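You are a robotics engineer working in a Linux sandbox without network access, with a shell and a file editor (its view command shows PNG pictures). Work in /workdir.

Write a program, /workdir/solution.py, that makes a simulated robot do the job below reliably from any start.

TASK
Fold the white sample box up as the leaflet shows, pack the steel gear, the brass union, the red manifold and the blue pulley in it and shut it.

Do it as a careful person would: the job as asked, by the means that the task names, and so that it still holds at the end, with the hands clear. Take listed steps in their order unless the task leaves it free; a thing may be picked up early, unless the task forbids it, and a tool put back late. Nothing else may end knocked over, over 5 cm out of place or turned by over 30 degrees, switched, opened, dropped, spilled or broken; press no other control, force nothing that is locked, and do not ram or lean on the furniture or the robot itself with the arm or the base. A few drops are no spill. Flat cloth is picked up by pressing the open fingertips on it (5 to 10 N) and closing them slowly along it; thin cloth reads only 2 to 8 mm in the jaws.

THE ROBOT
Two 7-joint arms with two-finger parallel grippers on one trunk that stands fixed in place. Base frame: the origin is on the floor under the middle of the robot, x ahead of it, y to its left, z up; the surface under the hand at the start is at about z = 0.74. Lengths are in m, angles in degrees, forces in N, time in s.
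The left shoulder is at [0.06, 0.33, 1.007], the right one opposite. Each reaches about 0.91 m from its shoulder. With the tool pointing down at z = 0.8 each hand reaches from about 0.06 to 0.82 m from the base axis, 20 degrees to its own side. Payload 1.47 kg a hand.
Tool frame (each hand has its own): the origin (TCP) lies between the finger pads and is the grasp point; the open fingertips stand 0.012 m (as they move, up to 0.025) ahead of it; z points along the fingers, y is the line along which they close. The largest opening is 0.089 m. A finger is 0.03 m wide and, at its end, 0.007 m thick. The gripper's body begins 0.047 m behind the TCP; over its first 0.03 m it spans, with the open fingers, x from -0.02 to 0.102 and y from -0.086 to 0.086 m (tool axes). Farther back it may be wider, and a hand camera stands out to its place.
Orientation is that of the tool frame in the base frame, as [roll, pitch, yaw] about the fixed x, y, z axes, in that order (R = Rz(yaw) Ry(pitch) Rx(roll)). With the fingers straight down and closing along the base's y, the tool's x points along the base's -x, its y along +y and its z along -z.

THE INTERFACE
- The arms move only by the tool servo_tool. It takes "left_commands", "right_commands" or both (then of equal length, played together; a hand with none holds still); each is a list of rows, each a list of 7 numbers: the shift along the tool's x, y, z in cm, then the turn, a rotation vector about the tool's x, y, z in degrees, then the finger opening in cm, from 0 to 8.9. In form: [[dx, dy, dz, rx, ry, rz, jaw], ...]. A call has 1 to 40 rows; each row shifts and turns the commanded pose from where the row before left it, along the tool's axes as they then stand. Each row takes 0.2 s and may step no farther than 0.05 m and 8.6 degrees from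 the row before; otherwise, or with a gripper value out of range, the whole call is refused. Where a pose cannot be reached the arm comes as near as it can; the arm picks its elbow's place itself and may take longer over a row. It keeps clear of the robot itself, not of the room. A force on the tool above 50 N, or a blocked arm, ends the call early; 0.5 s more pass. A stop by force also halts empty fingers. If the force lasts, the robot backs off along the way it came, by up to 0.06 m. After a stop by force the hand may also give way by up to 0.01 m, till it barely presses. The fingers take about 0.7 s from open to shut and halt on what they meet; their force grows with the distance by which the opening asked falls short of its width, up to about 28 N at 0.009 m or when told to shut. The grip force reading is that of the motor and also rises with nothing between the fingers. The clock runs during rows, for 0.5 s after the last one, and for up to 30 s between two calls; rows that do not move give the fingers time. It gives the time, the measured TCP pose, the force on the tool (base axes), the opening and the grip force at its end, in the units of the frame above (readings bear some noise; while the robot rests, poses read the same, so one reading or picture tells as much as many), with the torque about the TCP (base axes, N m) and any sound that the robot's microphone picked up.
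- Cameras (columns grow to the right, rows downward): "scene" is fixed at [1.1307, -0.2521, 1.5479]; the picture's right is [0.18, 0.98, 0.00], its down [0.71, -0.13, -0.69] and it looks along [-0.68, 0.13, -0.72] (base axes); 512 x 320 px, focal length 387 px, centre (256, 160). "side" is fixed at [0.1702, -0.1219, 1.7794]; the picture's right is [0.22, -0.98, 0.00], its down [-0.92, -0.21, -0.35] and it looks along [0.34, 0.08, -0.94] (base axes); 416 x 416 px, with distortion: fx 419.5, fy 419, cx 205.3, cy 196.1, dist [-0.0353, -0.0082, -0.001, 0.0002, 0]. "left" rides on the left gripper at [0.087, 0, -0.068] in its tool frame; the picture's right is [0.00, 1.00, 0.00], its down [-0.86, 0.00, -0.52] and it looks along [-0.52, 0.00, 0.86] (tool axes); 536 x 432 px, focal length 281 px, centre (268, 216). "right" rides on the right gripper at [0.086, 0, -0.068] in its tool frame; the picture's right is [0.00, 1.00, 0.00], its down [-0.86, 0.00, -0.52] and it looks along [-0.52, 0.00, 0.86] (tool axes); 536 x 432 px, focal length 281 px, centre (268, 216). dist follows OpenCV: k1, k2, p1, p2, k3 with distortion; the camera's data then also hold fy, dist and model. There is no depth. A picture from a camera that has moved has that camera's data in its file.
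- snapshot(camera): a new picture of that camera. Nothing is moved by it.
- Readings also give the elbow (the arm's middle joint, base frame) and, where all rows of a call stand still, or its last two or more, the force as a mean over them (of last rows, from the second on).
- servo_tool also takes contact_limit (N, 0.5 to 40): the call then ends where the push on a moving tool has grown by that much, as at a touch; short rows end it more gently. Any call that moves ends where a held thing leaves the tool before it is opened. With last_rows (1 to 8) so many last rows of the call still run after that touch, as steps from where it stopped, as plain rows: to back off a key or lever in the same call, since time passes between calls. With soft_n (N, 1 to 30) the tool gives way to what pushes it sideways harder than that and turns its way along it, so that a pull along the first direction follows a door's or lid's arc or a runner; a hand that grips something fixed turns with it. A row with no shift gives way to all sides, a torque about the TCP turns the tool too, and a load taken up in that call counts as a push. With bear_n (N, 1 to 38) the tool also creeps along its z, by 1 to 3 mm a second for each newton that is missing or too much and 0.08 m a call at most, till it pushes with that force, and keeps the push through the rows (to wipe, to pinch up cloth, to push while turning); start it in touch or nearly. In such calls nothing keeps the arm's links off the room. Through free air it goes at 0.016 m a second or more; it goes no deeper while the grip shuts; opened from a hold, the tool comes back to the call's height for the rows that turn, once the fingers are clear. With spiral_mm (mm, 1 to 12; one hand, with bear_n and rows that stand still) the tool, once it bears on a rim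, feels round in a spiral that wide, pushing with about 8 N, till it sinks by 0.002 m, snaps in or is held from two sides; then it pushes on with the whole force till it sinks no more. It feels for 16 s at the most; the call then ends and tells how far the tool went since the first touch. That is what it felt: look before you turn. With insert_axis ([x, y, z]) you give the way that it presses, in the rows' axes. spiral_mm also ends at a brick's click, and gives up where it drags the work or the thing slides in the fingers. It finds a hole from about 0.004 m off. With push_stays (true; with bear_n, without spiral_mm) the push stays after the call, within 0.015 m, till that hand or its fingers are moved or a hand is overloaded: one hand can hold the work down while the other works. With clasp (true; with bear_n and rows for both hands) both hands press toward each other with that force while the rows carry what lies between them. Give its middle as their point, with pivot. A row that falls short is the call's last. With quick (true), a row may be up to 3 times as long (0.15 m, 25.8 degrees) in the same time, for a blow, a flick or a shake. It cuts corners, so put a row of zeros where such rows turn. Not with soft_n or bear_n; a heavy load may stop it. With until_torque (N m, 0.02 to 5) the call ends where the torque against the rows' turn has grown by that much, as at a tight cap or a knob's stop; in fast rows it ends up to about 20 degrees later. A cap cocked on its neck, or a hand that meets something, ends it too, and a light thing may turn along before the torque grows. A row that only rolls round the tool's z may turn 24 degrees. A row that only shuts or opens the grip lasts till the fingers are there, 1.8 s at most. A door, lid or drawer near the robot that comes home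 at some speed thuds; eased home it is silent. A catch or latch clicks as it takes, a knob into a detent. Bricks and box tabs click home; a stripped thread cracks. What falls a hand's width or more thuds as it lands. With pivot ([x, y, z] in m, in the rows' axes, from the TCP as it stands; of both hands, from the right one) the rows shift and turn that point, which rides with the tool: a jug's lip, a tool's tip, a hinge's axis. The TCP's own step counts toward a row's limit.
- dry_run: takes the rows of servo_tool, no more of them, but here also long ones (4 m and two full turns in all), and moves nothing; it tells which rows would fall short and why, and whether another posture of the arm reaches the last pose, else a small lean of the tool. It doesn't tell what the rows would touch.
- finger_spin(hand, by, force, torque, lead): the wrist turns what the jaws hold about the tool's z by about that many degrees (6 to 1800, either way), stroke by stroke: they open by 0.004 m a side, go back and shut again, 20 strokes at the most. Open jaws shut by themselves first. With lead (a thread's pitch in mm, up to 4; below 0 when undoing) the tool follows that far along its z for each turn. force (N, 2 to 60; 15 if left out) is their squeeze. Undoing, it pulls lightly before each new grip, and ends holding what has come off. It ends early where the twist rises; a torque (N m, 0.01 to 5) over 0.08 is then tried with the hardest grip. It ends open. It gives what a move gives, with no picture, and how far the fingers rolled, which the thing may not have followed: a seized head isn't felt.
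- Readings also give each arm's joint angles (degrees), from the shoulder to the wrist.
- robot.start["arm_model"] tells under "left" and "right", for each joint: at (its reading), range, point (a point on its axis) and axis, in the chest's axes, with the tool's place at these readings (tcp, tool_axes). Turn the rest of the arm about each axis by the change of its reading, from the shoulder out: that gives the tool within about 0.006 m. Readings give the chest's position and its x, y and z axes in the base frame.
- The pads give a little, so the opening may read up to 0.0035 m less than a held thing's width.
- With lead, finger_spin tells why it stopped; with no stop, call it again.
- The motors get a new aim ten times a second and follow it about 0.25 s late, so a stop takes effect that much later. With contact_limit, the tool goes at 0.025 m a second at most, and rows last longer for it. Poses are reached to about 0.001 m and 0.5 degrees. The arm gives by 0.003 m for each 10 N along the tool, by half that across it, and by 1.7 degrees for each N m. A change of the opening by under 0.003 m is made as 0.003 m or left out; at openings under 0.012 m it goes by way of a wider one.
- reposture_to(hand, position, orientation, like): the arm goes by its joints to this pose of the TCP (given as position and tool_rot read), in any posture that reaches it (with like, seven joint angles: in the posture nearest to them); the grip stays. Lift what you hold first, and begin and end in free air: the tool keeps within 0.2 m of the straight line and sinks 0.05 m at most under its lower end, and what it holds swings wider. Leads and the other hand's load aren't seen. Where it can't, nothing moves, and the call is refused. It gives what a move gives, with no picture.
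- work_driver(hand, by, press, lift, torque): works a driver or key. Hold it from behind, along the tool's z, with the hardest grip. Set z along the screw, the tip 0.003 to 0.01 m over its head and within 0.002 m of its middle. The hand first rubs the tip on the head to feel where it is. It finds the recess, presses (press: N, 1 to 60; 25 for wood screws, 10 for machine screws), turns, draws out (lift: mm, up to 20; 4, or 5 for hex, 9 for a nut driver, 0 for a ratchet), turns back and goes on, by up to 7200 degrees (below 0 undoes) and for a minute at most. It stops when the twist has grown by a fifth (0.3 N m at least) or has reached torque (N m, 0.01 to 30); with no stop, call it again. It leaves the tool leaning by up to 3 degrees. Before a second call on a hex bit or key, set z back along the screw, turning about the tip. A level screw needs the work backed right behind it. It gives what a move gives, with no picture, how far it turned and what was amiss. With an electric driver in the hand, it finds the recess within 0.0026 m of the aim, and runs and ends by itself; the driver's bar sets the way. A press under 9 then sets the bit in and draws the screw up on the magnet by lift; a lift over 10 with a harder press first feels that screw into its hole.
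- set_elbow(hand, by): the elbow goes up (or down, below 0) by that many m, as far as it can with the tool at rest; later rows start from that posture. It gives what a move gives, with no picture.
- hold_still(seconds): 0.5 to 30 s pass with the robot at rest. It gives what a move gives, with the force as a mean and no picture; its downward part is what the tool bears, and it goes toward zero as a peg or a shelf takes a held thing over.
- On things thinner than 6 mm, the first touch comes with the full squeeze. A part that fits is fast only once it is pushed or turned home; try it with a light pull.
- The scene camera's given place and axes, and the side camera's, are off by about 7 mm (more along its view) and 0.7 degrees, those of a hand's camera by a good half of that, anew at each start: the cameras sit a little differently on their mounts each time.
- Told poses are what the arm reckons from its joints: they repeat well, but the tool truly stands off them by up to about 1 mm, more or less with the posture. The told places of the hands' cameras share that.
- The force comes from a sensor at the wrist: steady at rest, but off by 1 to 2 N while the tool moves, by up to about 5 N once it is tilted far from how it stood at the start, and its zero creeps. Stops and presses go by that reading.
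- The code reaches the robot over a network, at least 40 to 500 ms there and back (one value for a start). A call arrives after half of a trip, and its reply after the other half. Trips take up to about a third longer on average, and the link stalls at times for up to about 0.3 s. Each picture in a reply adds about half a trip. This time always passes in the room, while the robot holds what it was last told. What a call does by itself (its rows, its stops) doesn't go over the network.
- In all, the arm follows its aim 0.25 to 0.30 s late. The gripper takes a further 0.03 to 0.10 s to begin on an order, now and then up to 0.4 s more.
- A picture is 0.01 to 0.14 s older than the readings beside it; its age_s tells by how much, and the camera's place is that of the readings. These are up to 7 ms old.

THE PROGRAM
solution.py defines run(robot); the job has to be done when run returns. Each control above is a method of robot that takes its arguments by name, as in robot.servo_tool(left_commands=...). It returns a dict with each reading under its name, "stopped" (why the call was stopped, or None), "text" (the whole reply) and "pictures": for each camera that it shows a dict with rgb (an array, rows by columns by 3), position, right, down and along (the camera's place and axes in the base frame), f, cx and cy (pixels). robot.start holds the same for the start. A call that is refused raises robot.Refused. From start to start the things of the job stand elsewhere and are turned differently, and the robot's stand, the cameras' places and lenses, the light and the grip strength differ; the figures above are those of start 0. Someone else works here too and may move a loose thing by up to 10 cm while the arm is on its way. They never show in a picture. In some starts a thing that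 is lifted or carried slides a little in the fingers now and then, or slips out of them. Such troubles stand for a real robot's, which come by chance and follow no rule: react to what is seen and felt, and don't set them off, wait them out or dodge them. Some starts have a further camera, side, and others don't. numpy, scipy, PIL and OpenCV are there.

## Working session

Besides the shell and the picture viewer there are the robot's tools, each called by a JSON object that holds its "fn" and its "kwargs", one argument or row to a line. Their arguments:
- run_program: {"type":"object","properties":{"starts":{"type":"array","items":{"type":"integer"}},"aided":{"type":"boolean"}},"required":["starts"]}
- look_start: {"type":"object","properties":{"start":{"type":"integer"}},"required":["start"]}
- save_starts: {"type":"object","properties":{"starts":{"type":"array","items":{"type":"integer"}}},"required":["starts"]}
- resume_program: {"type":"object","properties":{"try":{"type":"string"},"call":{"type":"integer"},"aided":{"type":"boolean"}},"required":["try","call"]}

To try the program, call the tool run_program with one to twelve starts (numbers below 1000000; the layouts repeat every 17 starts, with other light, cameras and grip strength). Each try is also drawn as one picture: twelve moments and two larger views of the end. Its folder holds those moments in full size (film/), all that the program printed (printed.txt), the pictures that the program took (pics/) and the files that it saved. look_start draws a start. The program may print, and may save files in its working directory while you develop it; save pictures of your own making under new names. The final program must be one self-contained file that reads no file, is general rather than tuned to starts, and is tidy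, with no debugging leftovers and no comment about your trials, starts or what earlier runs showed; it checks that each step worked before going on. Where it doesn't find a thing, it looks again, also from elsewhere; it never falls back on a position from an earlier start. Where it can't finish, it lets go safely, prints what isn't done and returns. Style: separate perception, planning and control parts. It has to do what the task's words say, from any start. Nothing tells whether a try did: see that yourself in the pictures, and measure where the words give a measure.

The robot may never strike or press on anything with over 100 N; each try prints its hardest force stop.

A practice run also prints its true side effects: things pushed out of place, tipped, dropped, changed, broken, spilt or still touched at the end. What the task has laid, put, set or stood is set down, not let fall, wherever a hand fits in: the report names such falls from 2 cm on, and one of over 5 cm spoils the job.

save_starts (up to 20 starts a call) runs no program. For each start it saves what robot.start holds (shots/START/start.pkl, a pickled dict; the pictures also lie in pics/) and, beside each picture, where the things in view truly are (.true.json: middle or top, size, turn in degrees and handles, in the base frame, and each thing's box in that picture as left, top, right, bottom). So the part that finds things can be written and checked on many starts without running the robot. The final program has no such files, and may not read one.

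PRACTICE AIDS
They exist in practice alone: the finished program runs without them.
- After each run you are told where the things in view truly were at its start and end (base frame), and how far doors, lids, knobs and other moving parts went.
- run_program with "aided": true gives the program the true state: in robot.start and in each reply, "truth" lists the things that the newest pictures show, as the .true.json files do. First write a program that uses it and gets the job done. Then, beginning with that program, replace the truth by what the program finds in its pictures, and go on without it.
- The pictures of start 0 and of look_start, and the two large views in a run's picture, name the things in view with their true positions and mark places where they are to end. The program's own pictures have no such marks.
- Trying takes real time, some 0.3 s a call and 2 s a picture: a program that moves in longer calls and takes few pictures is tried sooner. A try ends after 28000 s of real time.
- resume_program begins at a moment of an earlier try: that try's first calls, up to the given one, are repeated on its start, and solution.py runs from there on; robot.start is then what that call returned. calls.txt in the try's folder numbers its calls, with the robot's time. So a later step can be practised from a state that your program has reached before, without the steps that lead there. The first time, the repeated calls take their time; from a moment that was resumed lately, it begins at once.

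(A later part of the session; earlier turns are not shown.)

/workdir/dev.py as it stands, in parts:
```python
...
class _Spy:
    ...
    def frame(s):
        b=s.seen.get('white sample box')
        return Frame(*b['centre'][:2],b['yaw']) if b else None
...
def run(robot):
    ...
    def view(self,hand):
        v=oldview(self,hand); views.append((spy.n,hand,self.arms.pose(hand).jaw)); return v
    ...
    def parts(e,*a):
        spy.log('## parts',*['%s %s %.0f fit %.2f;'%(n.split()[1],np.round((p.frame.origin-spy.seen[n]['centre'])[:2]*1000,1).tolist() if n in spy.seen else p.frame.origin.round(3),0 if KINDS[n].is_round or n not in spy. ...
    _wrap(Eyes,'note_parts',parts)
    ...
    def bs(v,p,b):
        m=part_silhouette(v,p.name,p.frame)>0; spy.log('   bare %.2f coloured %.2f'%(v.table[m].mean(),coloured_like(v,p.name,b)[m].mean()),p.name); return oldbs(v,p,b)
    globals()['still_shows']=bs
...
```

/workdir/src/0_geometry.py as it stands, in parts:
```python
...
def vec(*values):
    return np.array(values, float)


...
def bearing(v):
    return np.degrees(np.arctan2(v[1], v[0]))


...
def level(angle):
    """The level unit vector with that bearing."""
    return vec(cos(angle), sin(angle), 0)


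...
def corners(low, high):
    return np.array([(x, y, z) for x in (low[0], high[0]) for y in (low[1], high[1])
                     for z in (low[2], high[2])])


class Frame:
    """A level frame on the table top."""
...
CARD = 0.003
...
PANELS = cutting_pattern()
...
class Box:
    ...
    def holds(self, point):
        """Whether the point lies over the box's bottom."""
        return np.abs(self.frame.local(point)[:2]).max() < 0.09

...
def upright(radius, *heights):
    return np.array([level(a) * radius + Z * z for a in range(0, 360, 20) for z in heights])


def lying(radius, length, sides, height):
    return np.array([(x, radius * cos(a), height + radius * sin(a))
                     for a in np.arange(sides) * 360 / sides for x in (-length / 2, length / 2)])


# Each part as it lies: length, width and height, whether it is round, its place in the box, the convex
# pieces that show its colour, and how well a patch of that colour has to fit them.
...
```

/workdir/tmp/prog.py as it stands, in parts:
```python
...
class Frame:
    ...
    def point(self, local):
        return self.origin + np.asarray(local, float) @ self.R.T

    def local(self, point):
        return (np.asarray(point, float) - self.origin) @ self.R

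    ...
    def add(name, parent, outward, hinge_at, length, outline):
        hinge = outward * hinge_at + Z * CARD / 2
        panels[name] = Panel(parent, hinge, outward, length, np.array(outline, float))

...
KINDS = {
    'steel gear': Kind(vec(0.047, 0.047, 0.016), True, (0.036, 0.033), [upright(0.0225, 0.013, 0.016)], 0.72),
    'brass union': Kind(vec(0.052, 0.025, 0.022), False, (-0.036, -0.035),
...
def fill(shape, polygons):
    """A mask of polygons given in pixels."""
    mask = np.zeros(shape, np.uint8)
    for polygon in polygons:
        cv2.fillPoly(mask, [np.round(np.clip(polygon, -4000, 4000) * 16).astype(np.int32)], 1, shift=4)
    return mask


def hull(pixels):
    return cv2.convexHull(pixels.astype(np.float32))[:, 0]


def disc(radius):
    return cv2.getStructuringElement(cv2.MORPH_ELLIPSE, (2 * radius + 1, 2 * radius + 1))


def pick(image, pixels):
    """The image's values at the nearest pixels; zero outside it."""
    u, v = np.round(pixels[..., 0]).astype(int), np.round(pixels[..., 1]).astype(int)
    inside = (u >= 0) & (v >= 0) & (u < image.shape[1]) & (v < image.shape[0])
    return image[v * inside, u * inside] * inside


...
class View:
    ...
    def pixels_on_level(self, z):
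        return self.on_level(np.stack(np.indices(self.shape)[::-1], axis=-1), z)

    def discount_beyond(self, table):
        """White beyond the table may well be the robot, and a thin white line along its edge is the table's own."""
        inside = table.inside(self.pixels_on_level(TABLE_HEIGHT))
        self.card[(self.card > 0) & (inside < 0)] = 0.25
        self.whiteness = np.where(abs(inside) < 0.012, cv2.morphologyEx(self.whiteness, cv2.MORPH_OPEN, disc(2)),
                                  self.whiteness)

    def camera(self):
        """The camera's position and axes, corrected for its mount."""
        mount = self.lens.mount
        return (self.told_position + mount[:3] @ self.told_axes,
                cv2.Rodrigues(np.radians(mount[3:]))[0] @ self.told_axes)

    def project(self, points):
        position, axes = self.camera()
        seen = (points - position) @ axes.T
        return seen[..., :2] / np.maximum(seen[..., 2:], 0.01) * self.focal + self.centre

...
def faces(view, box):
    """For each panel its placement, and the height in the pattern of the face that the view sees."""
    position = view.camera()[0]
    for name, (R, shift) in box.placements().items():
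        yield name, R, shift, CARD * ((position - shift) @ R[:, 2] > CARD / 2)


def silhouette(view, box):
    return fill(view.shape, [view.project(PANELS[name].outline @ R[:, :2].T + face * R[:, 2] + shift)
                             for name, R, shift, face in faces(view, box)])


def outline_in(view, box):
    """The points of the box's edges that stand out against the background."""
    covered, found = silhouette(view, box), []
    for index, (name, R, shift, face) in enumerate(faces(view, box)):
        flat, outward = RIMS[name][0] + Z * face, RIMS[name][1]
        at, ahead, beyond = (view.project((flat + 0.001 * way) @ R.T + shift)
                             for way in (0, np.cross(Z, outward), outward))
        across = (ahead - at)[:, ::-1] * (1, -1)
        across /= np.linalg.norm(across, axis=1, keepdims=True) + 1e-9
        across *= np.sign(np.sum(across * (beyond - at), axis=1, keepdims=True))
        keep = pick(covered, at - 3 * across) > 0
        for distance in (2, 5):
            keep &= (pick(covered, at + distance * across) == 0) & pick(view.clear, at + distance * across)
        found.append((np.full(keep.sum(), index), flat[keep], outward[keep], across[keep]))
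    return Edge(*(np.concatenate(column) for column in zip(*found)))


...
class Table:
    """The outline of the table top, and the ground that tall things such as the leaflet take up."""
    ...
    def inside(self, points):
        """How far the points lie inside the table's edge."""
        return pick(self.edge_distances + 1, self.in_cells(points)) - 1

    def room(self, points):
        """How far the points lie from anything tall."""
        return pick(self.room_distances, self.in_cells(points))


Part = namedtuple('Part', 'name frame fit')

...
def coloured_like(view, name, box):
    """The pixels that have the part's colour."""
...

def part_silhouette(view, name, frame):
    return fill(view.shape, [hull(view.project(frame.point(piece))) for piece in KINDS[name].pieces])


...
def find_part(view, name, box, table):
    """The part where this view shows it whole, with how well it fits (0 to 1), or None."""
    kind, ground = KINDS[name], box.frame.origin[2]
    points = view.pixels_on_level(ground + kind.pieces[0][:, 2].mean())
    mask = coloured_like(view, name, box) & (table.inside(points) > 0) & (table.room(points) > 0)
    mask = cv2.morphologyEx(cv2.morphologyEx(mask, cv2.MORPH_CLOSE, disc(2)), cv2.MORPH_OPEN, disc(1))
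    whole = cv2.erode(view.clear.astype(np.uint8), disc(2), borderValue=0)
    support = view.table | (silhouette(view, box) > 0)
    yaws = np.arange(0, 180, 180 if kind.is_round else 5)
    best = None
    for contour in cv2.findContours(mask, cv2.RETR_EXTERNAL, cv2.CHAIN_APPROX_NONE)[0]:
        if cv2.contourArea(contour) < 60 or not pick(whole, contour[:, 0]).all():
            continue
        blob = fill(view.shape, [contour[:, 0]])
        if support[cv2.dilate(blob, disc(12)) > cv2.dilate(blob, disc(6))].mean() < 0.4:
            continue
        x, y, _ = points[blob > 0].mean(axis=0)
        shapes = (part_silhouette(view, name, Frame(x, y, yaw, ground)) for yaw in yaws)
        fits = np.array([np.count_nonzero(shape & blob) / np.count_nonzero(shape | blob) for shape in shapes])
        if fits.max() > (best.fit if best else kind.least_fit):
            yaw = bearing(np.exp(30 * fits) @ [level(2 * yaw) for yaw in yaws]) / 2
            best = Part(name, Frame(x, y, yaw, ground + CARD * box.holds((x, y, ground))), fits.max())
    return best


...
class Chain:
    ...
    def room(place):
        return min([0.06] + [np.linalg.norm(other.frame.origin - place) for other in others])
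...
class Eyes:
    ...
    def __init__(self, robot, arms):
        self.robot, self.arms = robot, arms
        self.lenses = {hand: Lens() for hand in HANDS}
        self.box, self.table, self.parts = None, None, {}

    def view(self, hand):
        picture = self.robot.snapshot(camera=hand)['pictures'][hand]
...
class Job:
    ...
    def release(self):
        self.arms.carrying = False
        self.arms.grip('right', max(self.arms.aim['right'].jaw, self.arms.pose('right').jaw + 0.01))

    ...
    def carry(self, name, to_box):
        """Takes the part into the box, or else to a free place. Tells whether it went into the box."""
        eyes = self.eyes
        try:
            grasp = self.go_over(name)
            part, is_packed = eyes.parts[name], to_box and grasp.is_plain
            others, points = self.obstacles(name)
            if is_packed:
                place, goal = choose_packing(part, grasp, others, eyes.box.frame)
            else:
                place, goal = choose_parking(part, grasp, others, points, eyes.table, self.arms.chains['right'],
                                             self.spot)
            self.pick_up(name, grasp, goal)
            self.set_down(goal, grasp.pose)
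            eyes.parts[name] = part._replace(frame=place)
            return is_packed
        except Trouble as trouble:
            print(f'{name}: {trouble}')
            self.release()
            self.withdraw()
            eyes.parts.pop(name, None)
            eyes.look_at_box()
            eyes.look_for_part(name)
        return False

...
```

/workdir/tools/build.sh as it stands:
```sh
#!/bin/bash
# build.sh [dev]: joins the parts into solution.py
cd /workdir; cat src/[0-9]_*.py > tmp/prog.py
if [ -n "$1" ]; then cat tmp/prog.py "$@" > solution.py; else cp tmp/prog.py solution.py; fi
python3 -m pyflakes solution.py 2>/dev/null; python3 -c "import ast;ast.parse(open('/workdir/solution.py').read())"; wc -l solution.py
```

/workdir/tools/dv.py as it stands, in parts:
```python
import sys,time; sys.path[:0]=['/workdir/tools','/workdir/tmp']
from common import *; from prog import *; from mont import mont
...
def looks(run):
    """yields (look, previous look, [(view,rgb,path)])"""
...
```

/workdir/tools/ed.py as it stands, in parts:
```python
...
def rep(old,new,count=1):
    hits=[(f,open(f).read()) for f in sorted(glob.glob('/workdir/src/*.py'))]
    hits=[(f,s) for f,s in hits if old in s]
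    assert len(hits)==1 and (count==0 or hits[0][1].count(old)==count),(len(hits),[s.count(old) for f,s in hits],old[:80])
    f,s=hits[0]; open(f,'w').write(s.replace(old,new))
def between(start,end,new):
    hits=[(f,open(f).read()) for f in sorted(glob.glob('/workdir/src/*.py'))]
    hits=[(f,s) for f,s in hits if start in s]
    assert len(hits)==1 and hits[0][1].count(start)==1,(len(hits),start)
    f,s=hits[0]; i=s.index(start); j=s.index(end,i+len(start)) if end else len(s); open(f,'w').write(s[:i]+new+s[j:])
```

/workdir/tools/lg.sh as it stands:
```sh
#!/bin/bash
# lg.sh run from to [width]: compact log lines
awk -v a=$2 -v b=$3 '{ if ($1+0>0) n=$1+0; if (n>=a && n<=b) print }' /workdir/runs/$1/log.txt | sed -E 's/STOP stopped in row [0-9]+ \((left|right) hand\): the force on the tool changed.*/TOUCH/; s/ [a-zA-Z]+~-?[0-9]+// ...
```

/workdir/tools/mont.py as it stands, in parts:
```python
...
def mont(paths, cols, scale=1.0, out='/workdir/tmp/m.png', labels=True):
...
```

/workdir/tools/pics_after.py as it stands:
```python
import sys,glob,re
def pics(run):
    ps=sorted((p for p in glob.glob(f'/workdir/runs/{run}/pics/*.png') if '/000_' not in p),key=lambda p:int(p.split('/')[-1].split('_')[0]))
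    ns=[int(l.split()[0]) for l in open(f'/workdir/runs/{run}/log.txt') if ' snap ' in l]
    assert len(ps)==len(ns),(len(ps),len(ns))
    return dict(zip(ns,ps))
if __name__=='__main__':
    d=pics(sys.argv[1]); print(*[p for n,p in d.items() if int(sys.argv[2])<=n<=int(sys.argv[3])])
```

```bash
cd /workdir && for f in runs/0[45]*_start*/log.txt; do grep -B1 "## .*slipped out" $f | grep -v "^##" | grep -v "^--" | cut -c1-95 | sed "s|^|$(dirname $f | cut -d/ -f2) |"; done; echo; echo "runs that packed:"; grep -l "lower_at\|set_down" runs/04[0-9]_start*/log.txt | wc -l; grep -c "" /dev/null; grep -h "pick_up<carry" runs/04[0-9]_start*/log.txt | grep -vc "travel\|grip\|reach\|swing"; grep -l "no longer under\|MOVED" runs/04[0-9]_start*/log.txt | wc -l
```

```text
041_start0 374 728 travel<set_down  |r [49.4 -287.7 87.8] F[0.3 -0.2 0.2] w0 o125 s52 | 481 45 -4.0 BW~7 f
045_start10 426 853 travel<set_down  |r [37.9 -155.0 71.9] F[0.6 -0.7 -0.8] w0 o115 s33 | 472 41 -2.0 IW=97
045_start10 453 903 travel<set_down  |r [6.4 -180.0 37.7] F[0.2 -0.4 -0.9] w0 o65 s49 | 472 41 -2.0 IW=97 N
045_start15 455 827 travel<set_down  |r [251.3 -249.5 36.6] F[0.1 0.0 -0.5] w0 o62 s73 | 417 56 -13.0 IW=98
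045_start3 35 82 pick_up<carry  |r [-21.3 -275.5 38.3] F[-0.2 0.1 -0.4] w0 o93 s69 | 591 85 28.0  STOP sto
045_start3 474 878 pick_up<carry  |r [298.0 -218.5 39.1] F[0.3 0.1 -0.6] w19 o114 s22 | 507 0 0.0 NBE~83 N
045_start3 501 937 travel<set_down  |r [-33.7 -92.8 75.9] F[0.3 0.1 -0.3] w0 o111 s36 | 507 3 0.0 NBE=83 N
045_start3 529 987 travel<set_down  |r [102.8 -252.6 37.5] F[0.1 0.2 -0.9] w0 o125 s41 | 507 3 0.0 NBE~83 
046_start18 348 658 travel<set_down  |r [-80.6 -358.6 36.7] F[0.5 0.7 -0.2] w0 o98 s25 | 470 62 1.0 BW=18 N
046_start18 390 742 travel<set_down  |r [35.4 -155.6 43.7] F[0.5 0.2 -0.5] w0 o187 s62 | 470 62 1.0 BW~18 N
047_start33 434 928 travel<set_down  |r [67.1 -280.8 37.6] F[0.0 -0.2 0.1] w0 o132 s57 | 476 42 -1.0 NBE~84
047_start7 380 738 travel<set_down  |r [37.1 -154.2 58.9] F[0.3 -0.5 0.2] w0 o103 s67 | 513 2 2.0 NBE~84 N
049_start39 395 853 travel<lower_at  |r [35.2 -90.0 74.3] F[0.2 0.1 -0.3] w0 o96 s68 | 474 38 0.0 NS=89 NBE
049_start49 387 772 travel<lower_at  |r [32.6 -178.4 37.6] F[0.0 -0.2 0.7] w0 o40 s38 | 412 59 -13.0 fS=89 

runs that packed:
57
0
557
55
```

```bash
cd /workdir && cat tools/py; cat tools/common.py | head -30; cat > tmp/t1.py <<'E'
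import sys; sys.path[:0]=['/workdir/tools']
from dv import *
from pics_after import pics
def setup(run):
    table=None; out={}
    inv={p:n for n,p in pics(run).items()}
    for L,prev,vs in looks(run):
        if table is None: table=Table([v for v,_,_ in vs],L['box']); continue
        for v,rgb,path in vs:
            n=inv[path]
            if 'right' in path and n in WANT: v.discount_beyond(table); out[n]=(v,rgb,L['box'])
        if n>max(WANT): break
    return table,out
ims=[]
for run,WANT in (('050_start19',[439,441,443,445]),('050_start30',[367,371,373,377]),('050_start39',[377,384,386,396])):
    table,out=setup(run)
    for n,(v,rgb,box) in out.items():
        m=coloured_like(v,'steel gear',box); p=find_part(v,'steel gear',box,table)
        c=v.project(box.frame.point((0,-0.1,0.02))).astype(int); x0,y0=max(c[0]-70,0),max(c[1]-60,0)
        im=np.ascontiguousarray(rgb[...,::-1]); im2=im.copy(); im2[m>0]=(0,0,255)
        t=cv2.resize(np.hstack([im[y0:y0+120,x0:x0+140],im2[y0:y0+120,x0:x0+140]]),None,fx=1.5,fy=1.5); cv2.putText(t,f'{run[-2:]} {n} {p.fit if p else 0:.2f}',(3,12),0,0.45,(0,255,255)); ims.append(t)
mont(ims,4)
E
tools/py tmp/t1.py
```

```text
#!/bin/bash
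PYTHONPATH=$PYTHONPATH:/workdir/tools exec python3 "$@"
import json,glob,pickle,numpy as np,cv2
def truth(s):
    T={}
    for f in glob.glob(f'/workdir/shots/{s}/pics/*.true.json'):
        for t in json.load(open(f))['things']: T[t['name']]=t
    return T
def start(s): return pickle.load(open(f'/workdir/shots/{s}/start.pkl','rb'))
def load(path):
    c=json.load(open(path.replace('.png','.json')))
    c={k:(np.array(v) if isinstance(v,list) else v) for k,v in c.items()}
    c['rgb']=cv2.imread(path)[...,::-1].copy(); return c
def proj(c,P):
    P=P-c['position']; z=P@c['along']; x=(P@c['right'])/z; y=(P@c['down'])/z
    if 'dist' in c:
        k1,k2,p1,p2,k3=c['dist']; r=x*x+y*y; g=1+k1*r+k2*r*r+k3*r**3
        x,y=x*g+2*p1*x*y+p2*(r+2*x*x),y*g+p1*(r+2*y*y)+2*p2*x*y
    return c['cx']+c['f']*x,c['cy']+c.get('fy',c['f'])*y
```

View /workdir/tmp/m.png

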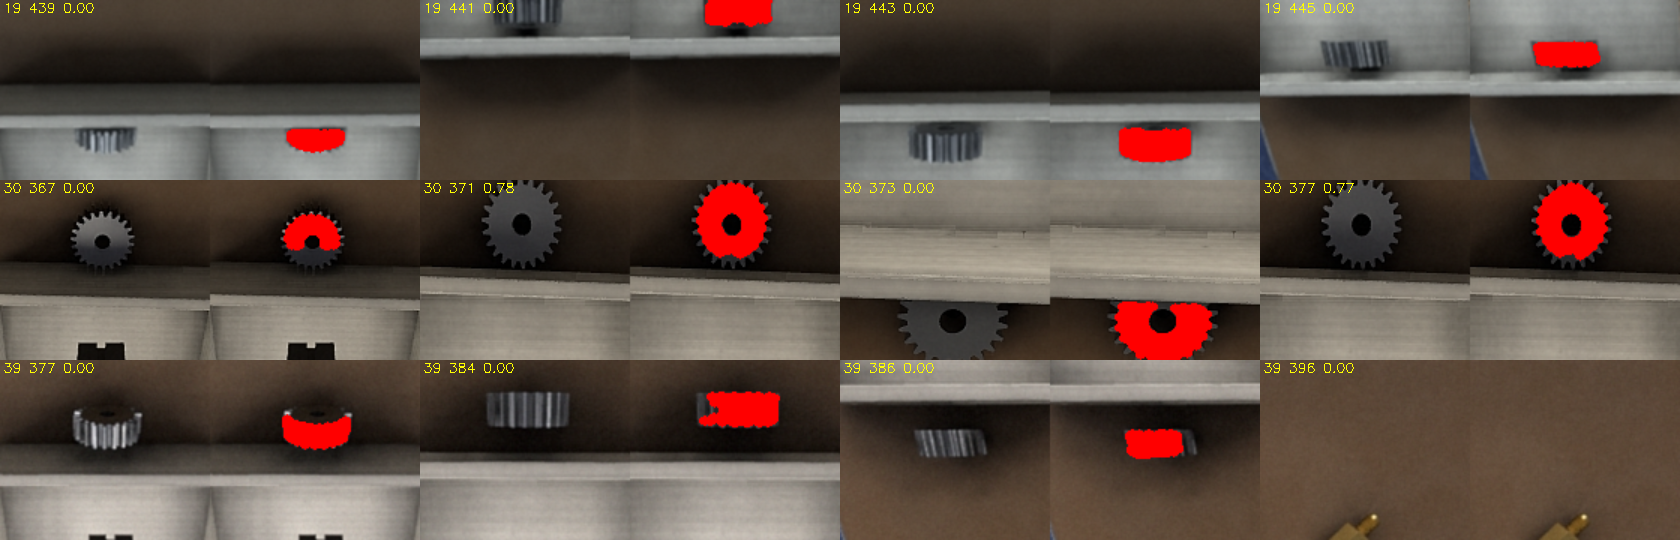

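```bash
cd /workdir && cp -r src tmp/src_050 && cp tmp/prog.py tmp/prog_050.py && cat tools/ed.py && grep -n "KINDS\[" src/*.py tools/ksim.py dev.py | cut -c1-170
```

```text
import glob
def rep(old,new,count=1):
    hits=[(f,open(f).read()) for f in sorted(glob.glob('/workdir/src/*.py'))]
    hits=[(f,s) for f,s in hits if old in s]
    assert len(hits)==1 and (count==0 or hits[0][1].count(old)==count),(len(hits),[s.count(old) for f,s in hits],old[:80])
    f,s=hits[0]; open(f,'w').write(s.replace(old,new))
def between(start,end,new):
    hits=[(f,open(f).read()) for f in sorted(glob.glob('/workdir/src/*.py'))]
    hits=[(f,s) for f,s in hits if start in s]
    assert len(hits)==1 and hits[0][1].count(start)==1,(len(hits),start)
    f,s=hits[0]; i=s.index(start); j=s.index(end,i+len(start)) if end else len(s); open(f,'w').write(s[:i]+new+s[j:])
src/1_perception.py:345:    return fill(view.shape, [hull(view.project(frame.point(piece))) for piece in KINDS[name].pieces])
src/1_perception.py:356:    kind, ground = KINDS[name], box.frame.origin[2]
src/2_planning.py:176:    return distance < np.linalg.norm(KINDS[part.name].size[:2]) / 2
src/2_planning.py:225:    return min(gaps) < min(KINDS[part.name].size[0] / 2 + 0.008, gaps[0] - 0.004)
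src/2_planning.py:239:    (length, width, _), is_round = KINDS[part.name][:2]
src/2_planning.py:254:                     + [footprint(part) + Z * (KINDS[part.name].size[2] - 0.005) for part in parts])
src/2_planning.py:282:    length, width, _ = KINDS[part.name].size
src/2_planning.py:283:    if KINDS[part.name].is_round:
src/2_planning.py:343:    place = max((frame.point((*KINDS[whose].place, CARD)) for whose in (part.name, *KINDS)), key=room)
dev.py:65:        spy.log('## parts',*['%s %s %.0f fit %.2f;'%(n.split()[1],np.round((p.frame.origin-spy.seen[n]['centre'])[:2]*1000,1).tolist() if n in spy.seen else p.f
```

```bash
cd /workdir && cat > tmp/e16.py <<'E'
from ed import *
between("# Each part as it lies:","\n\n\n# =====","""# How a part lies: its length, width and height, whether it is round from above, the convex pieces
# that show its colour, and how well a patch of that colour has to fit them.
Shape = namedtuple('Shape', 'size is_round pieces least_fit')


def on_edge(diameter, thickness):
    wheel = lying(diameter / 2, thickness, 18, diameter / 2)[:, (1, 0, 2)]
    return Shape(vec(diameter, thickness, diameter), False, [wheel], 0.62)


# The ways in which each part can lie, and its place in the box.
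SHAPES = {
    'steel gear': [Shape(vec(0.047, 0.047, 0.016), True, [upright(0.0225, 0.013, 0.016)], 0.72), on_edge(0.047, 0.016)],
    'brass union': [Shape(vec(0.052, 0.025, 0.022), False,
                          [lying(0.0125, 0.025, 6, 0.011), lying(0.006, 0.052, 12, 0.011)], 0.45)],
    'red manifold': [Shape(vec(0.06, 0.03, 0.018), False, [corners((-0.03, -0.015, 0), (0.03, 0.015, 0.018))], 0.45)],
    'blue pulley': [Shape(vec(0.045, 0.045, 0.018), True, [upright(0.0225, 0, 0.018)], 0.45), on_edge(0.045, 0.018)]}
PLACES = {'steel gear': (0.036, 0.033), 'brass union': (-0.036, -0.035),
          'red manifold': (0.036, -0.035), 'blue pulley': (-0.036, 0.033)}""") if False else None
s=open('/workdir/src/0_geometry.py').read()
i=s.index("# Each part as it lies:")
s=s[:i]+"""# How a part lies: its length, width and height, whether it is round from above, the convex pieces
# that show its colour, and how well a patch of that colour has to fit them.
Shape = namedtuple('Shape', 'size is_round pieces least_fit')


def on_edge(diameter, thickness):
    wheel = lying(diameter / 2, thickness, 18, diameter / 2)[:, (1, 0, 2)]
    return Shape(vec(diameter, thickness, diameter), False, [wheel], 0.62)


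# Each part's place in the box, and the ways in which it can lie.
Kind = namedtuple('Kind', 'place shapes')
KINDS = {
    'steel gear': Kind((0.036, 0.033), [
        Shape(vec(0.047, 0.047, 0.016), True, [upright(0.0225, 0.013, 0.016)], 0.72), on_edge(0.047, 0.016)]),
    'brass union': Kind((-0.036, -0.035), [
        Shape(vec(0.052, 0.025, 0.022), False, [lying(0.0125, 0.025, 6, 0.011), lying(0.006, 0.052, 12, 0.011)], 0.45)]),
    'red manifold': Kind((0.036, -0.035), [
        Shape(vec(0.060, 0.030, 0.018), False, [corners((-0.03, -0.015, 0), (0.03, 0.015, 0.018))], 0.45)]),
    'blue pulley': Kind((-0.036, 0.033), [
        Shape(vec(0.045, 0.045, 0.018), True, [upright(0.0225, 0, 0.018)], 0.45), on_edge(0.045, 0.018)])}
"""
open('/workdir/src/0_geometry.py','w').write(s)
rep("Part = namedtuple('Part', 'name frame fit')","Part = namedtuple('Part', 'name shape frame fit')")
between("def part_silhouette(",None,'''def part_silhouette(view, shape, frame):
    return fill(view.shape, [hull(view.project(frame.point(piece))) for piece in shape.pieces])


def still_shows(view, part, box):
    """Whether the place where the part is expected has its colour rather than the table's."""
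    place = part_silhouette(view, part.shape, part.frame)
    return np.count_nonzero(place & coloured_like(view, part.name, box)) >= np.count_nonzero(place & view.table)


def fit_part(view, name, shape, blob, box):
    """The part laid over a patch of its colour, allowing for what the box's panels hide of it."""
    ground = box.frame.origin[2]
    points = view.pixels_on_level(ground + shape.pieces[0][:, 2].mean())
    middle = seen = points[blob > 0].mean(axis=0)
    hidden = silhouette(view, box, before=seen)
    yaws = np.arange(0, 180, 180 if shape.is_round else 5)
    for _ in range(4):
        wholes = [part_silhouette(view, shape, Frame(*middle[:2], yaw, ground)) for yaw in yaws]
        fits = np.array([np.count_nonzero(whole & blob) / (np.count_nonzero(whole | blob)
                                                           - 0.75 * np.count_nonzero(whole & hidden & ~blob))
                         for whole in wholes])
        shown = wholes[fits.argmax()] & (blob | ~hidden)
        error = seen - points[shown > 0].mean(axis=0) if shown.any() else 0 * Z
        middle = middle + error
        if np.linalg.norm(error) < 0.001:
            break
    yaw = bearing(np.exp(30 * fits) @ [level(2 * yaw) for yaw in yaws]) / 2
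    return Part(name, shape, Frame(*middle[:2], yaw, ground + CARD * box.holds(middle)), fits.max())


def find_part(view, name, box, table):
    """The part where this view shows it, with how well it fits (0 to 1), or None."""
    points = view.pixels_on_level(box.frame.origin[2] + 0.01)
    mask = coloured_like(view, name, box) & (table.inside(points) > 0) & (table.room(points) > 0)
    mask = cv2.morphologyEx(cv2.morphologyEx(mask, cv2.MORPH_CLOSE, disc(2)), cv2.MORPH_OPEN, disc(1))
    in_sight = cv2.erode(view.clear.astype(np.uint8), disc(2), borderValue=0)
    support = view.table | (silhouette(view, box) > 0)
    found = []
    for contour in cv2.findContours(mask, cv2.RETR_EXTERNAL, cv2.CHAIN_APPROX_NONE)[0]:
        if cv2.contourArea(contour) < 60 or not pick(in_sight, contour[:, 0]).all():
            continue
        blob = fill(view.shape, [contour[:, 0]])
        if support[cv2.dilate(blob, disc(12)) > cv2.dilate(blob, disc(6))].mean() >= 0.4:
            found += [fit_part(view, name, shape, blob, box) for shape in KINDS[name].shapes]
    return max((part for part in found if part.fit > part.shape.least_fit), key=lambda part: part.fit, default=None)
''')
between("def silhouette(view, box):","def outline_in(",'''def silhouette(view, box, before=None):
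    """The pixels that the box covers, or only those of its panels that stand `before` a point."""
    position = view.camera()[0]
    return fill(view.shape, [view.project(PANELS[name].outline @ R[:, :2].T + face * R[:, 2] + shift)
                             for name, R, shift, face in faces(view, box)
                             if before is None or ((position - shift) @ R[:, 2]) * ((before - shift) @ R[:, 2]) < 0])


''')
rep("KINDS[part.name].size","part.shape.size",0)
rep("KINDS[part.name][:2]","part.shape[:2]")
rep("KINDS[part.name].is_round","part.shape.is_round")
E
tools/py tmp/e16.py && sed -i 's/0 if KINDS\[n\].is_round or/0 if len(KINDS[n].shapes)>1 or/; s/part_silhouette(v,p.name,p.frame)/part_silhouette(v,p.shape,p.frame)/; s/%(n.split()\[1\],np.round/%(n.split()[1]+"|"*(p.shape is not KINDS[n].shapes[0]),np.round/' dev.py && tools/build.sh && cat > tmp/t2.py <<'E'
import sys,time; sys.path[:0]=['/workdir/tools']
from dv import *
import prog_050 as old
from pics_after import pics
def each(run):
    table=None; inv={p:n for n,p in pics(run).items()}; box=None
    for L,prev,vs in looks(run):
        first=table is None
        if first: table=Table([v for v,_,_ in vs],L['box'])
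        for v,rgb,path in vs:
            if not first: v.discount_beyond(table)
            yield inv[path],path,v,rgb,table,(L['box'] if first else prev['box']),L,prev,first
if __name__=='__main__':
  for run,WANT in (('050_start19',range(439,452)),('050_start30',range(367,384)),('050_start39',range(377,400))):
    for n,path,v,rgb,table,box,L,prev,first in each(run):
        if n in WANT and 'right' in path:
            t=time.time(); p=find_part(v,'steel gear',box,table); t=time.time()-t
            T=L['truth']['steel gear']
            if p: print(run,n,p.shape.size,np.round((p.frame.origin-T['centre'])[:2]*1000,1),round(p.frame.yaw),'%.2f'%p.fit,'t %.2f'%t)
        if n>max(WANT): break
E
tools/py tmp/t2.py
```

```text
2039 solution.py
050_start19 439 [0.05 0.02 0.05] [1.  0.2] -14 0.63 t 0.12
050_start19 443 [0.05 0.02 0.05] [-1.1  0.9] -1 0.76 t 0.08
050_start19 445 [0.05 0.02 0.05] [-2.1 -1.8] 2 0.84 t 0.05
050_start19 449 [0.05 0.02 0.05] [-2.1  3. ] -18 0.64 t 0.12
050_start30 371 [0.05 0.05 0.02] [-0.1 -1.5] 0 0.78 t 0.08
050_start30 377 [0.05 0.05 0.02] [-0.7 -1.1] 0 0.77 t 0.05
050_start39 384 [0.05 0.02 0.05] [-2.5  0.8] 0 0.81 t 0.09
050_start39 386 [0.05 0.02 0.05] [-5.1  0.1] 2 0.77 t 0.08
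050_start39 393 [0.05 0.02 0.05] [-3.5  6.1] -10 0.64 t 0.15
```

```bash
cd /workdir && cat > tmp/t3.py <<'E'
import sys,time,collections; sys.path[:0]=['/workdir/tools','/workdir/tmp']
from t2 import *
S=collections.defaultdict(list)
for run in sys.argv[1:]:
    for n,path,v,rgb,table,box,L,prev,first in each(run):
        if 'left' in path and not first: continue
        for name in KINDS:
            p=find_part(v,name,box,table); o=old.find_part(v,name,box,table)
            cands=[K['truth'][name] for K in (L,prev) if K and name in K['truth']]
            def err(q):
                if not q or not cands: return None
                return min(np.linalg.norm((q.frame.origin-c['centre'])[:2])*1000 for c in cands)
            ep,eo=err(p),err(o)
            if p and p.shape is not KINDS[name].shapes[0]: print('EDGE',run,n,name,'%.2f'%p.fit,ep and round(ep),'old',o and round(o.fit,2),eo and round(eo),path.split('/')[-1])
            elif p and not o and ep and ep>8: print('NEW',run,n,name,'%.2f'%p.fit,round(ep),path.split('/')[-1])
            elif o and not p: print('LOST',run,n,name,'%.2f'%o.fit,eo and round(eo),path.split('/')[-1])
            if ep is not None and eo is not None and eo<12: S[name].append((ep,eo,p.fit,o.fit))
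for k,v in S.items(): v=np.array(v); print(k,len(v),'mean',v.mean(0),'p95',np.percentile(v[:,:2],95,axis=0),'max',v[:,:2].max(0))
E
(tools/py tmp/t3.py $(ls runs | grep 049_ | head -5) > tmp/a.txt & tools/py tmp/t3.py $(ls runs | grep 049_ | tail -5) > tmp/b.txt; wait); cat tmp/a.txt tmp/b.txt | head -70
```

```text
EDGE 049_start37 72 steel gear 0.66 547 old None None 092_right.png
EDGE 049_start37 87 steel gear 0.66 347 old None None 110_right.png
LOST 049_start39 243 steel gear 0.75 884 281_right.png
EDGE 049_start44 23 steel gear 0.67 632 old None None 029_left.png
LOST 049_start44 224 steel gear 0.73 983 261_right.png
steel gear 47 mean [1.84 1.63 0.91 0.91] p95 [2.65 2.66] max [5.16 4.69]
brass union 91 mean [1.78 2.2  0.76 0.75] p95 [3.67 3.98] max [9.88 9.28]
red manifold 82 mean [2.   2.64 0.89 0.87] p95 [3.27 6.38] max [4.42 9.09]
blue pulley 49 mean [1.7  1.62 0.95 0.94] p95 [3.34 3.41] max [5.75 6.1 ]
EDGE 049_start45 42 steel gear 0.80 481 old None None 054_right.png
EDGE 049_start45 57 steel gear 0.86 158 old 0.73 161 072_right.png
EDGE 049_start45 155 steel gear 0.84 481 old None None 186_right.png
EDGE 049_start45 180 steel gear 0.83 480 old None None 214_right.png
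EDGE 049_start45 229 steel gear 0.85 477 old None None 267_right.png
LOST 049_start46 232 steel gear 0.73 990 271_right.png
EDGE 049_start47 32 blue pulley 0.88 13 old 0.86 1 042_right.png
EDGE 049_start48 57 steel gear 0.65 240 old None None 072_right.png
steel gear 34 mean [1.41 1.37 0.91 0.91] p95 [2.78 2.74] max [4.17 3.53]
brass union 67 mean [1.64 1.84 0.79 0.78] p95 [3.4  3.29] max [4.36 5.14]
red manifold 48 mean [1.68 1.87 0.92 0.91] p95 [4.12 3.53] max [4.89 3.75]
blue pulley 28 mean [2.09 1.78 0.95 0.94] p95 [4.59 4.5 ] max [12.62  5.11]
```

```bash
cd /workdir && cat > tmp/e17.py <<'E'
from ed import *
rep("def find_part(view, name, box, table):\n    \"\"\"The part where this view shows it, with how well it fits (0 to 1), or None.\"\"\"",
    "def find_part(view, name, shapes, box, table):\n    \"\"\"The part where this view shows it in one of these shapes, with how well it fits (0 to 1), or None.\"\"\"")
rep("for shape in KINDS[name].shapes]","for shape in shapes]")
rep("        self.box, self.table, self.parts = None, None, {}\n","        self.box, self.table, self.parts = None, None, {}\n        self.fallen = set()\n")
rep("""        for name in KINDS:
            found = [part for view in views if (part := find_part(view, name, self.box, self.table))]
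""","""        for name, kind in KINDS.items():
            shapes = kind.shapes if name in self.fallen else kind.shapes[:1]
            found = [part for view in views if (part := find_part(view, name, shapes, self.box, self.table))]
""")
rep("""            print(f'{name}: {trouble}')
            self.release()
""","""            print(f'{name}: {trouble}')
            if self.arms.carrying:
                eyes.fallen.add(name)
            self.release()
""")
rep("# Each part's place in the box, and the ways in which it can lie.","# Each part's place in the box, and how it lies: as laid down, or else after a fall.")
E
tools/py tmp/e17.py && tools/build.sh && sed -i "s/find_part(v,'steel gear',box,table)/find_part(v,'steel gear',KINDS['steel gear'].shapes,box,table)/" tmp/t2.py && cat > tmp/t4.py <<'E'
import sys; sys.path[:0]=['/workdir/tools','/workdir/tmp']
from t2 import *
import prog
of=prog.fit_part
def fp(*a):
    p=of(*a); print('   ',p.shape.size*1000,box.frame.local(p.frame.origin)*1000,'%.2f'%p.fit); return p
prog.fit_part=fp
ims=[]
for run,name,WANT in (('050_start30','steel gear',[367,373]),('050_start17','brass union',range(385,425))):
    for n,path,v,rgb,table,box,L,prev,first in each(run):
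        if n in WANT and 'right' in path:
            print(run,n,box.frame.local(L['truth'][name]['centre'])*1000); p=find_part(v,name,KINDS[name].shapes,box,table)
            im=np.ascontiguousarray(rgb[...,::-1]); cv2.putText(im,f'{run[-2:]} {n} {p.fit if p else 0:.2f}',(3,20),0,0.7,(0,255,255)); ims.append(im)
        if n>max(WANT): break
mont(ims[:12],4,0.7)
E
tools/py tmp/t4.py; tools/lg.sh 050_start17 383 412 110 | cut -c1-130 | head -40
```

```text
2043 solution.py
050_start30 367 [ -0.99 -97.87   8.  ]
    [47. 47. 16.] [455.13 392.59   0.  ] 0.19
    [47. 16. 47.] [439.05 370.93   0.  ] 0.45
    [47. 47. 16.] [  -0.92 -104.46    0.  ] 0.52
    [47. 16. 47.] [  -0.52 -109.61    0.  ] 0.55
    [47. 47. 16.] [-112.14 -157.3     0.  ] 0.08
    [47. 16. 47.] [-107.72 -159.93    0.  ] 0.11
050_start30 373 [   4.05 -123.14    8.  ]
    [47. 47. 16.] [   3.32 -124.18    0.  ] 0.65
    [47. 16. 47.] [   2.08 -117.03    0.  ] 0.61
050_start17 387 [  9.16 -72.36  14.  ]
050_start17 389 [  8.43 -73.43  14.  ]
050_start17 391 [  8.43 -73.43  14.  ]
    [52. 25. 22.] [  8.92 -73.41   3.  ] 0.71
050_start17 393 [  8.43 -73.43  14.  ]
    [52. 25. 22.] [  8.89 -72.85   3.  ] 0.83
050_start17 400 [  8.43 -73.43  14.  ]
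050_start17 402 [  8.44 -71.51  14.  ]
050_start17 405 [  8.44 -71.51  14.  ]
    [52. 25. 22.] [  9.33 -72.3    3.  ] 0.71
050_start17 407 [  8.44 -71.51  14.  ]
    [52. 25. 22.] [ 16.7  -70.14   3.  ] 0.43
050_start17 409 [  8.44 -71.51  14.  ]
050_start17 411 [  8.44 -71.51  14.  ]
    [52. 25. 22.] [  9.27 -72.54   3.  ] 0.71
050_start17 413 [  8.44 -71.51  14.  ]
    [52. 25. 22.] [ 14.36 -70.83   3.  ] 0.44
050_start17 416 [  8.44 -71.51  14.  ]
050_start17 419 [  8.44 -71.51  14.  ]
    [52. 25. 22.] [  9.65 -72.98   3.  ] 0.69
050_start17 421 [  8.44 -71.51  14.  ]
    [52. 25. 22.] [ 14.38 -70.49   3.  ] 0.44
383 754 grip<release  |r [0.5 -75.7 75.6] F[0.5 -1.3 0.7] w45 | 470 36 -2.0 NS=89 NBE=83 IW=98 NFE=90 FW=90 fS
384 755 withdraw<withdraw  |r [-0.2 -75.4 130.0] F[0.3 -1.1 0.7] w45 | 470 36 -2.0 NS=89 IW=98 NFE=90 FW=90 fS
385 760 travel<views_from  |l [-0.1 322.8 217.7] F[-1.0 0.1 0.1] w0 |r [0.8 -142.8 217.5] F[0.2 -1.6 0.5] w0 |
   agreement 0.95
## look 471 36 -1.8 err 0.8 -0.3 0.2 FW 90/90 WT 90/81 IW 90/98 BW 19/~18 L -4/-2 F 53/58 fS 90/89 fW 97/98 fB
388 768 travel<views_from  |r [9.0 -242.5 297.6] F[0.4 -1.0 1.1] w0 | 470 36 -2.0 NBE=83 BW=18 IW=98 FW=90 WT=
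## parts manifold [1.7, 0.9] -0 fit 0.89; pulley [1.0, -0.0] 0 fit 0.93; gear [1.3, -0.6] 0 fit 0.89;
390 775 travel<views_from  |r [2.9 -43.5 218.9] F[0.3 -1.2 0.9] w0 | 470 36 -2.0 IW=98 NFE=90 FW=90 fS=89 WT=8
## parts manifold [1.7, 0.9] -0 fit 0.89; pulley [1.0, -0.0] 0 fit 0.93; gear [0.8, -0.1] 0 fit 0.96; union [1
392 783 travel<go_over  |r [9.6 -65.1 96.8] F[-0.1 -0.8 0.9] w78 | 470 36 -2.0 NS=89 NBE=83 IW=98 NFE=90 FW=90
## parts manifold [1.7, 0.9] -0 fit 0.89; pulley [1.0, -0.0] 0 fit 0.93; gear [0.8, -0.1] 0 fit 0.96; union [0
394 785 travel<pick_up  |r [8.7 -66.9 98.3] F[0.0 -1.1 0.6] w78 | 470 36 -2.0 NS=89 NBE=83 IW=98 NFE=90 FW=90 
395 788 reach_down<pick_up  |r [7.4 -65.0 52.8] F[-0.2 -1.0 0.7] w78 | 470 34 -1.0 NS=89 NBE=83 IW=98 NFE=90 F
## brass union: the fingers met something beside it
396 789 grip<release  |r [7.5 -64.4 56.8] F[0.2 -1.0 0.9] w88 | 470 34 -1.0 NS=89 NBE=83 IW=98 NFE=90 FW=90 fS
397 790 withdraw<withdraw  |r [7.5 -64.6 130.4] F[0.1 -0.9 0.5] w88 | 470 34 -1.0 NS=89 NBE=83 IW=98 NFE=90 FW
398 798 travel<views_from  |l [5.4 324.5 217.6] F[-0.8 -0.2 0.4] w0 |r [-1.7 -140.9 217.3] F[0.1 -1.1 1.0] w0 
   agreement 0.97
## look 470 34 -1.3 err 0.2 -0.3 -0.3 FW 90/90 WT 90/81 IW 90/98 BW 19/~18 L -4/-2 F 53/58 fS 90/~89 fW 97/98 
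401 806 travel<views_from  |r [4.9 -241.6 297.4] F[0.2 -1.0 0.4] w0 | 470 34 -1.0 NBE=83 BW=18 IW=98 FW=90 WT=
## parts manifold [1.3, 0.4] -1 fit 0.91; pulley [0.9, -0.3] 0 fit 0.95; gear [1.8, 1.9] 0 fit 0.96;
403 808 swing_elbow<travel  |r [4.7 -241.4 297.6] F[0.3 -1.1 0.7] w0 | 470 34 -1.0 NBE=83 BW=18 IW=98 FW=90 WT
404 815 travel<views_from  |r [1.2 -43.5 217.9] F[0.3 -1.2 0.6] w0 | 470 34 -1.0 IW=98 NFE=90 FW=90 fS=89 WT=8
## parts manifold [1.3, 0.4] -1 fit 0.91; pulley [0.9, -0.3] 0 fit 0.95; gear [1.0, 0.4] 0 fit 0.95; union [1.
406 818 travel<go_over  |r [8.5 -65.6 97.9] F[0.0 -1.3 0.8] w78 | 470 34 -1.0 NS=89 NBE=83 IW=98 NFE=90 FW=90 
## parts manifold [1.3, 0.4] -1 fit 0.91; pulley [0.9, -0.3] 0 fit 0.95; gear [1.0, 0.4] 0 fit 0.95; union [1.
408 826 travel<views_from  |r [4.2 -241.2 297.1] F[0.2 -0.8 0.6] w0 | 470 34 -1.0 NBE=83 BW=18 IW=98 FW=90 WT=
## parts manifold [1.4, 0.8] 1 fit 0.89; pulley [1.0, -0.1] 0 fit 0.94; gear [1.0, 0.4] 0 fit 0.95;
410 834 travel<views_from  |r [1.4 -43.0 217.9] F[0.2 -1.0 0.9] w0 | 470 34 -1.0 IW=98 NFE=90 FW=90 fS=89 WT=8
## parts manifold [1.4, 0.8] 1 fit 0.89; pulley [1.0, -0.1] 0 fit 0.94; gear [0.9, 0.6] 0 fit 0.94; union [1.3
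412 837 travel<go_over  |r [7.7 -65.3 97.3] F[0.3 -1.0 0.8] w78 | 470 34 -1.0 NS=89 NBE=83 IW=98 NFE=90 FW=90 
```

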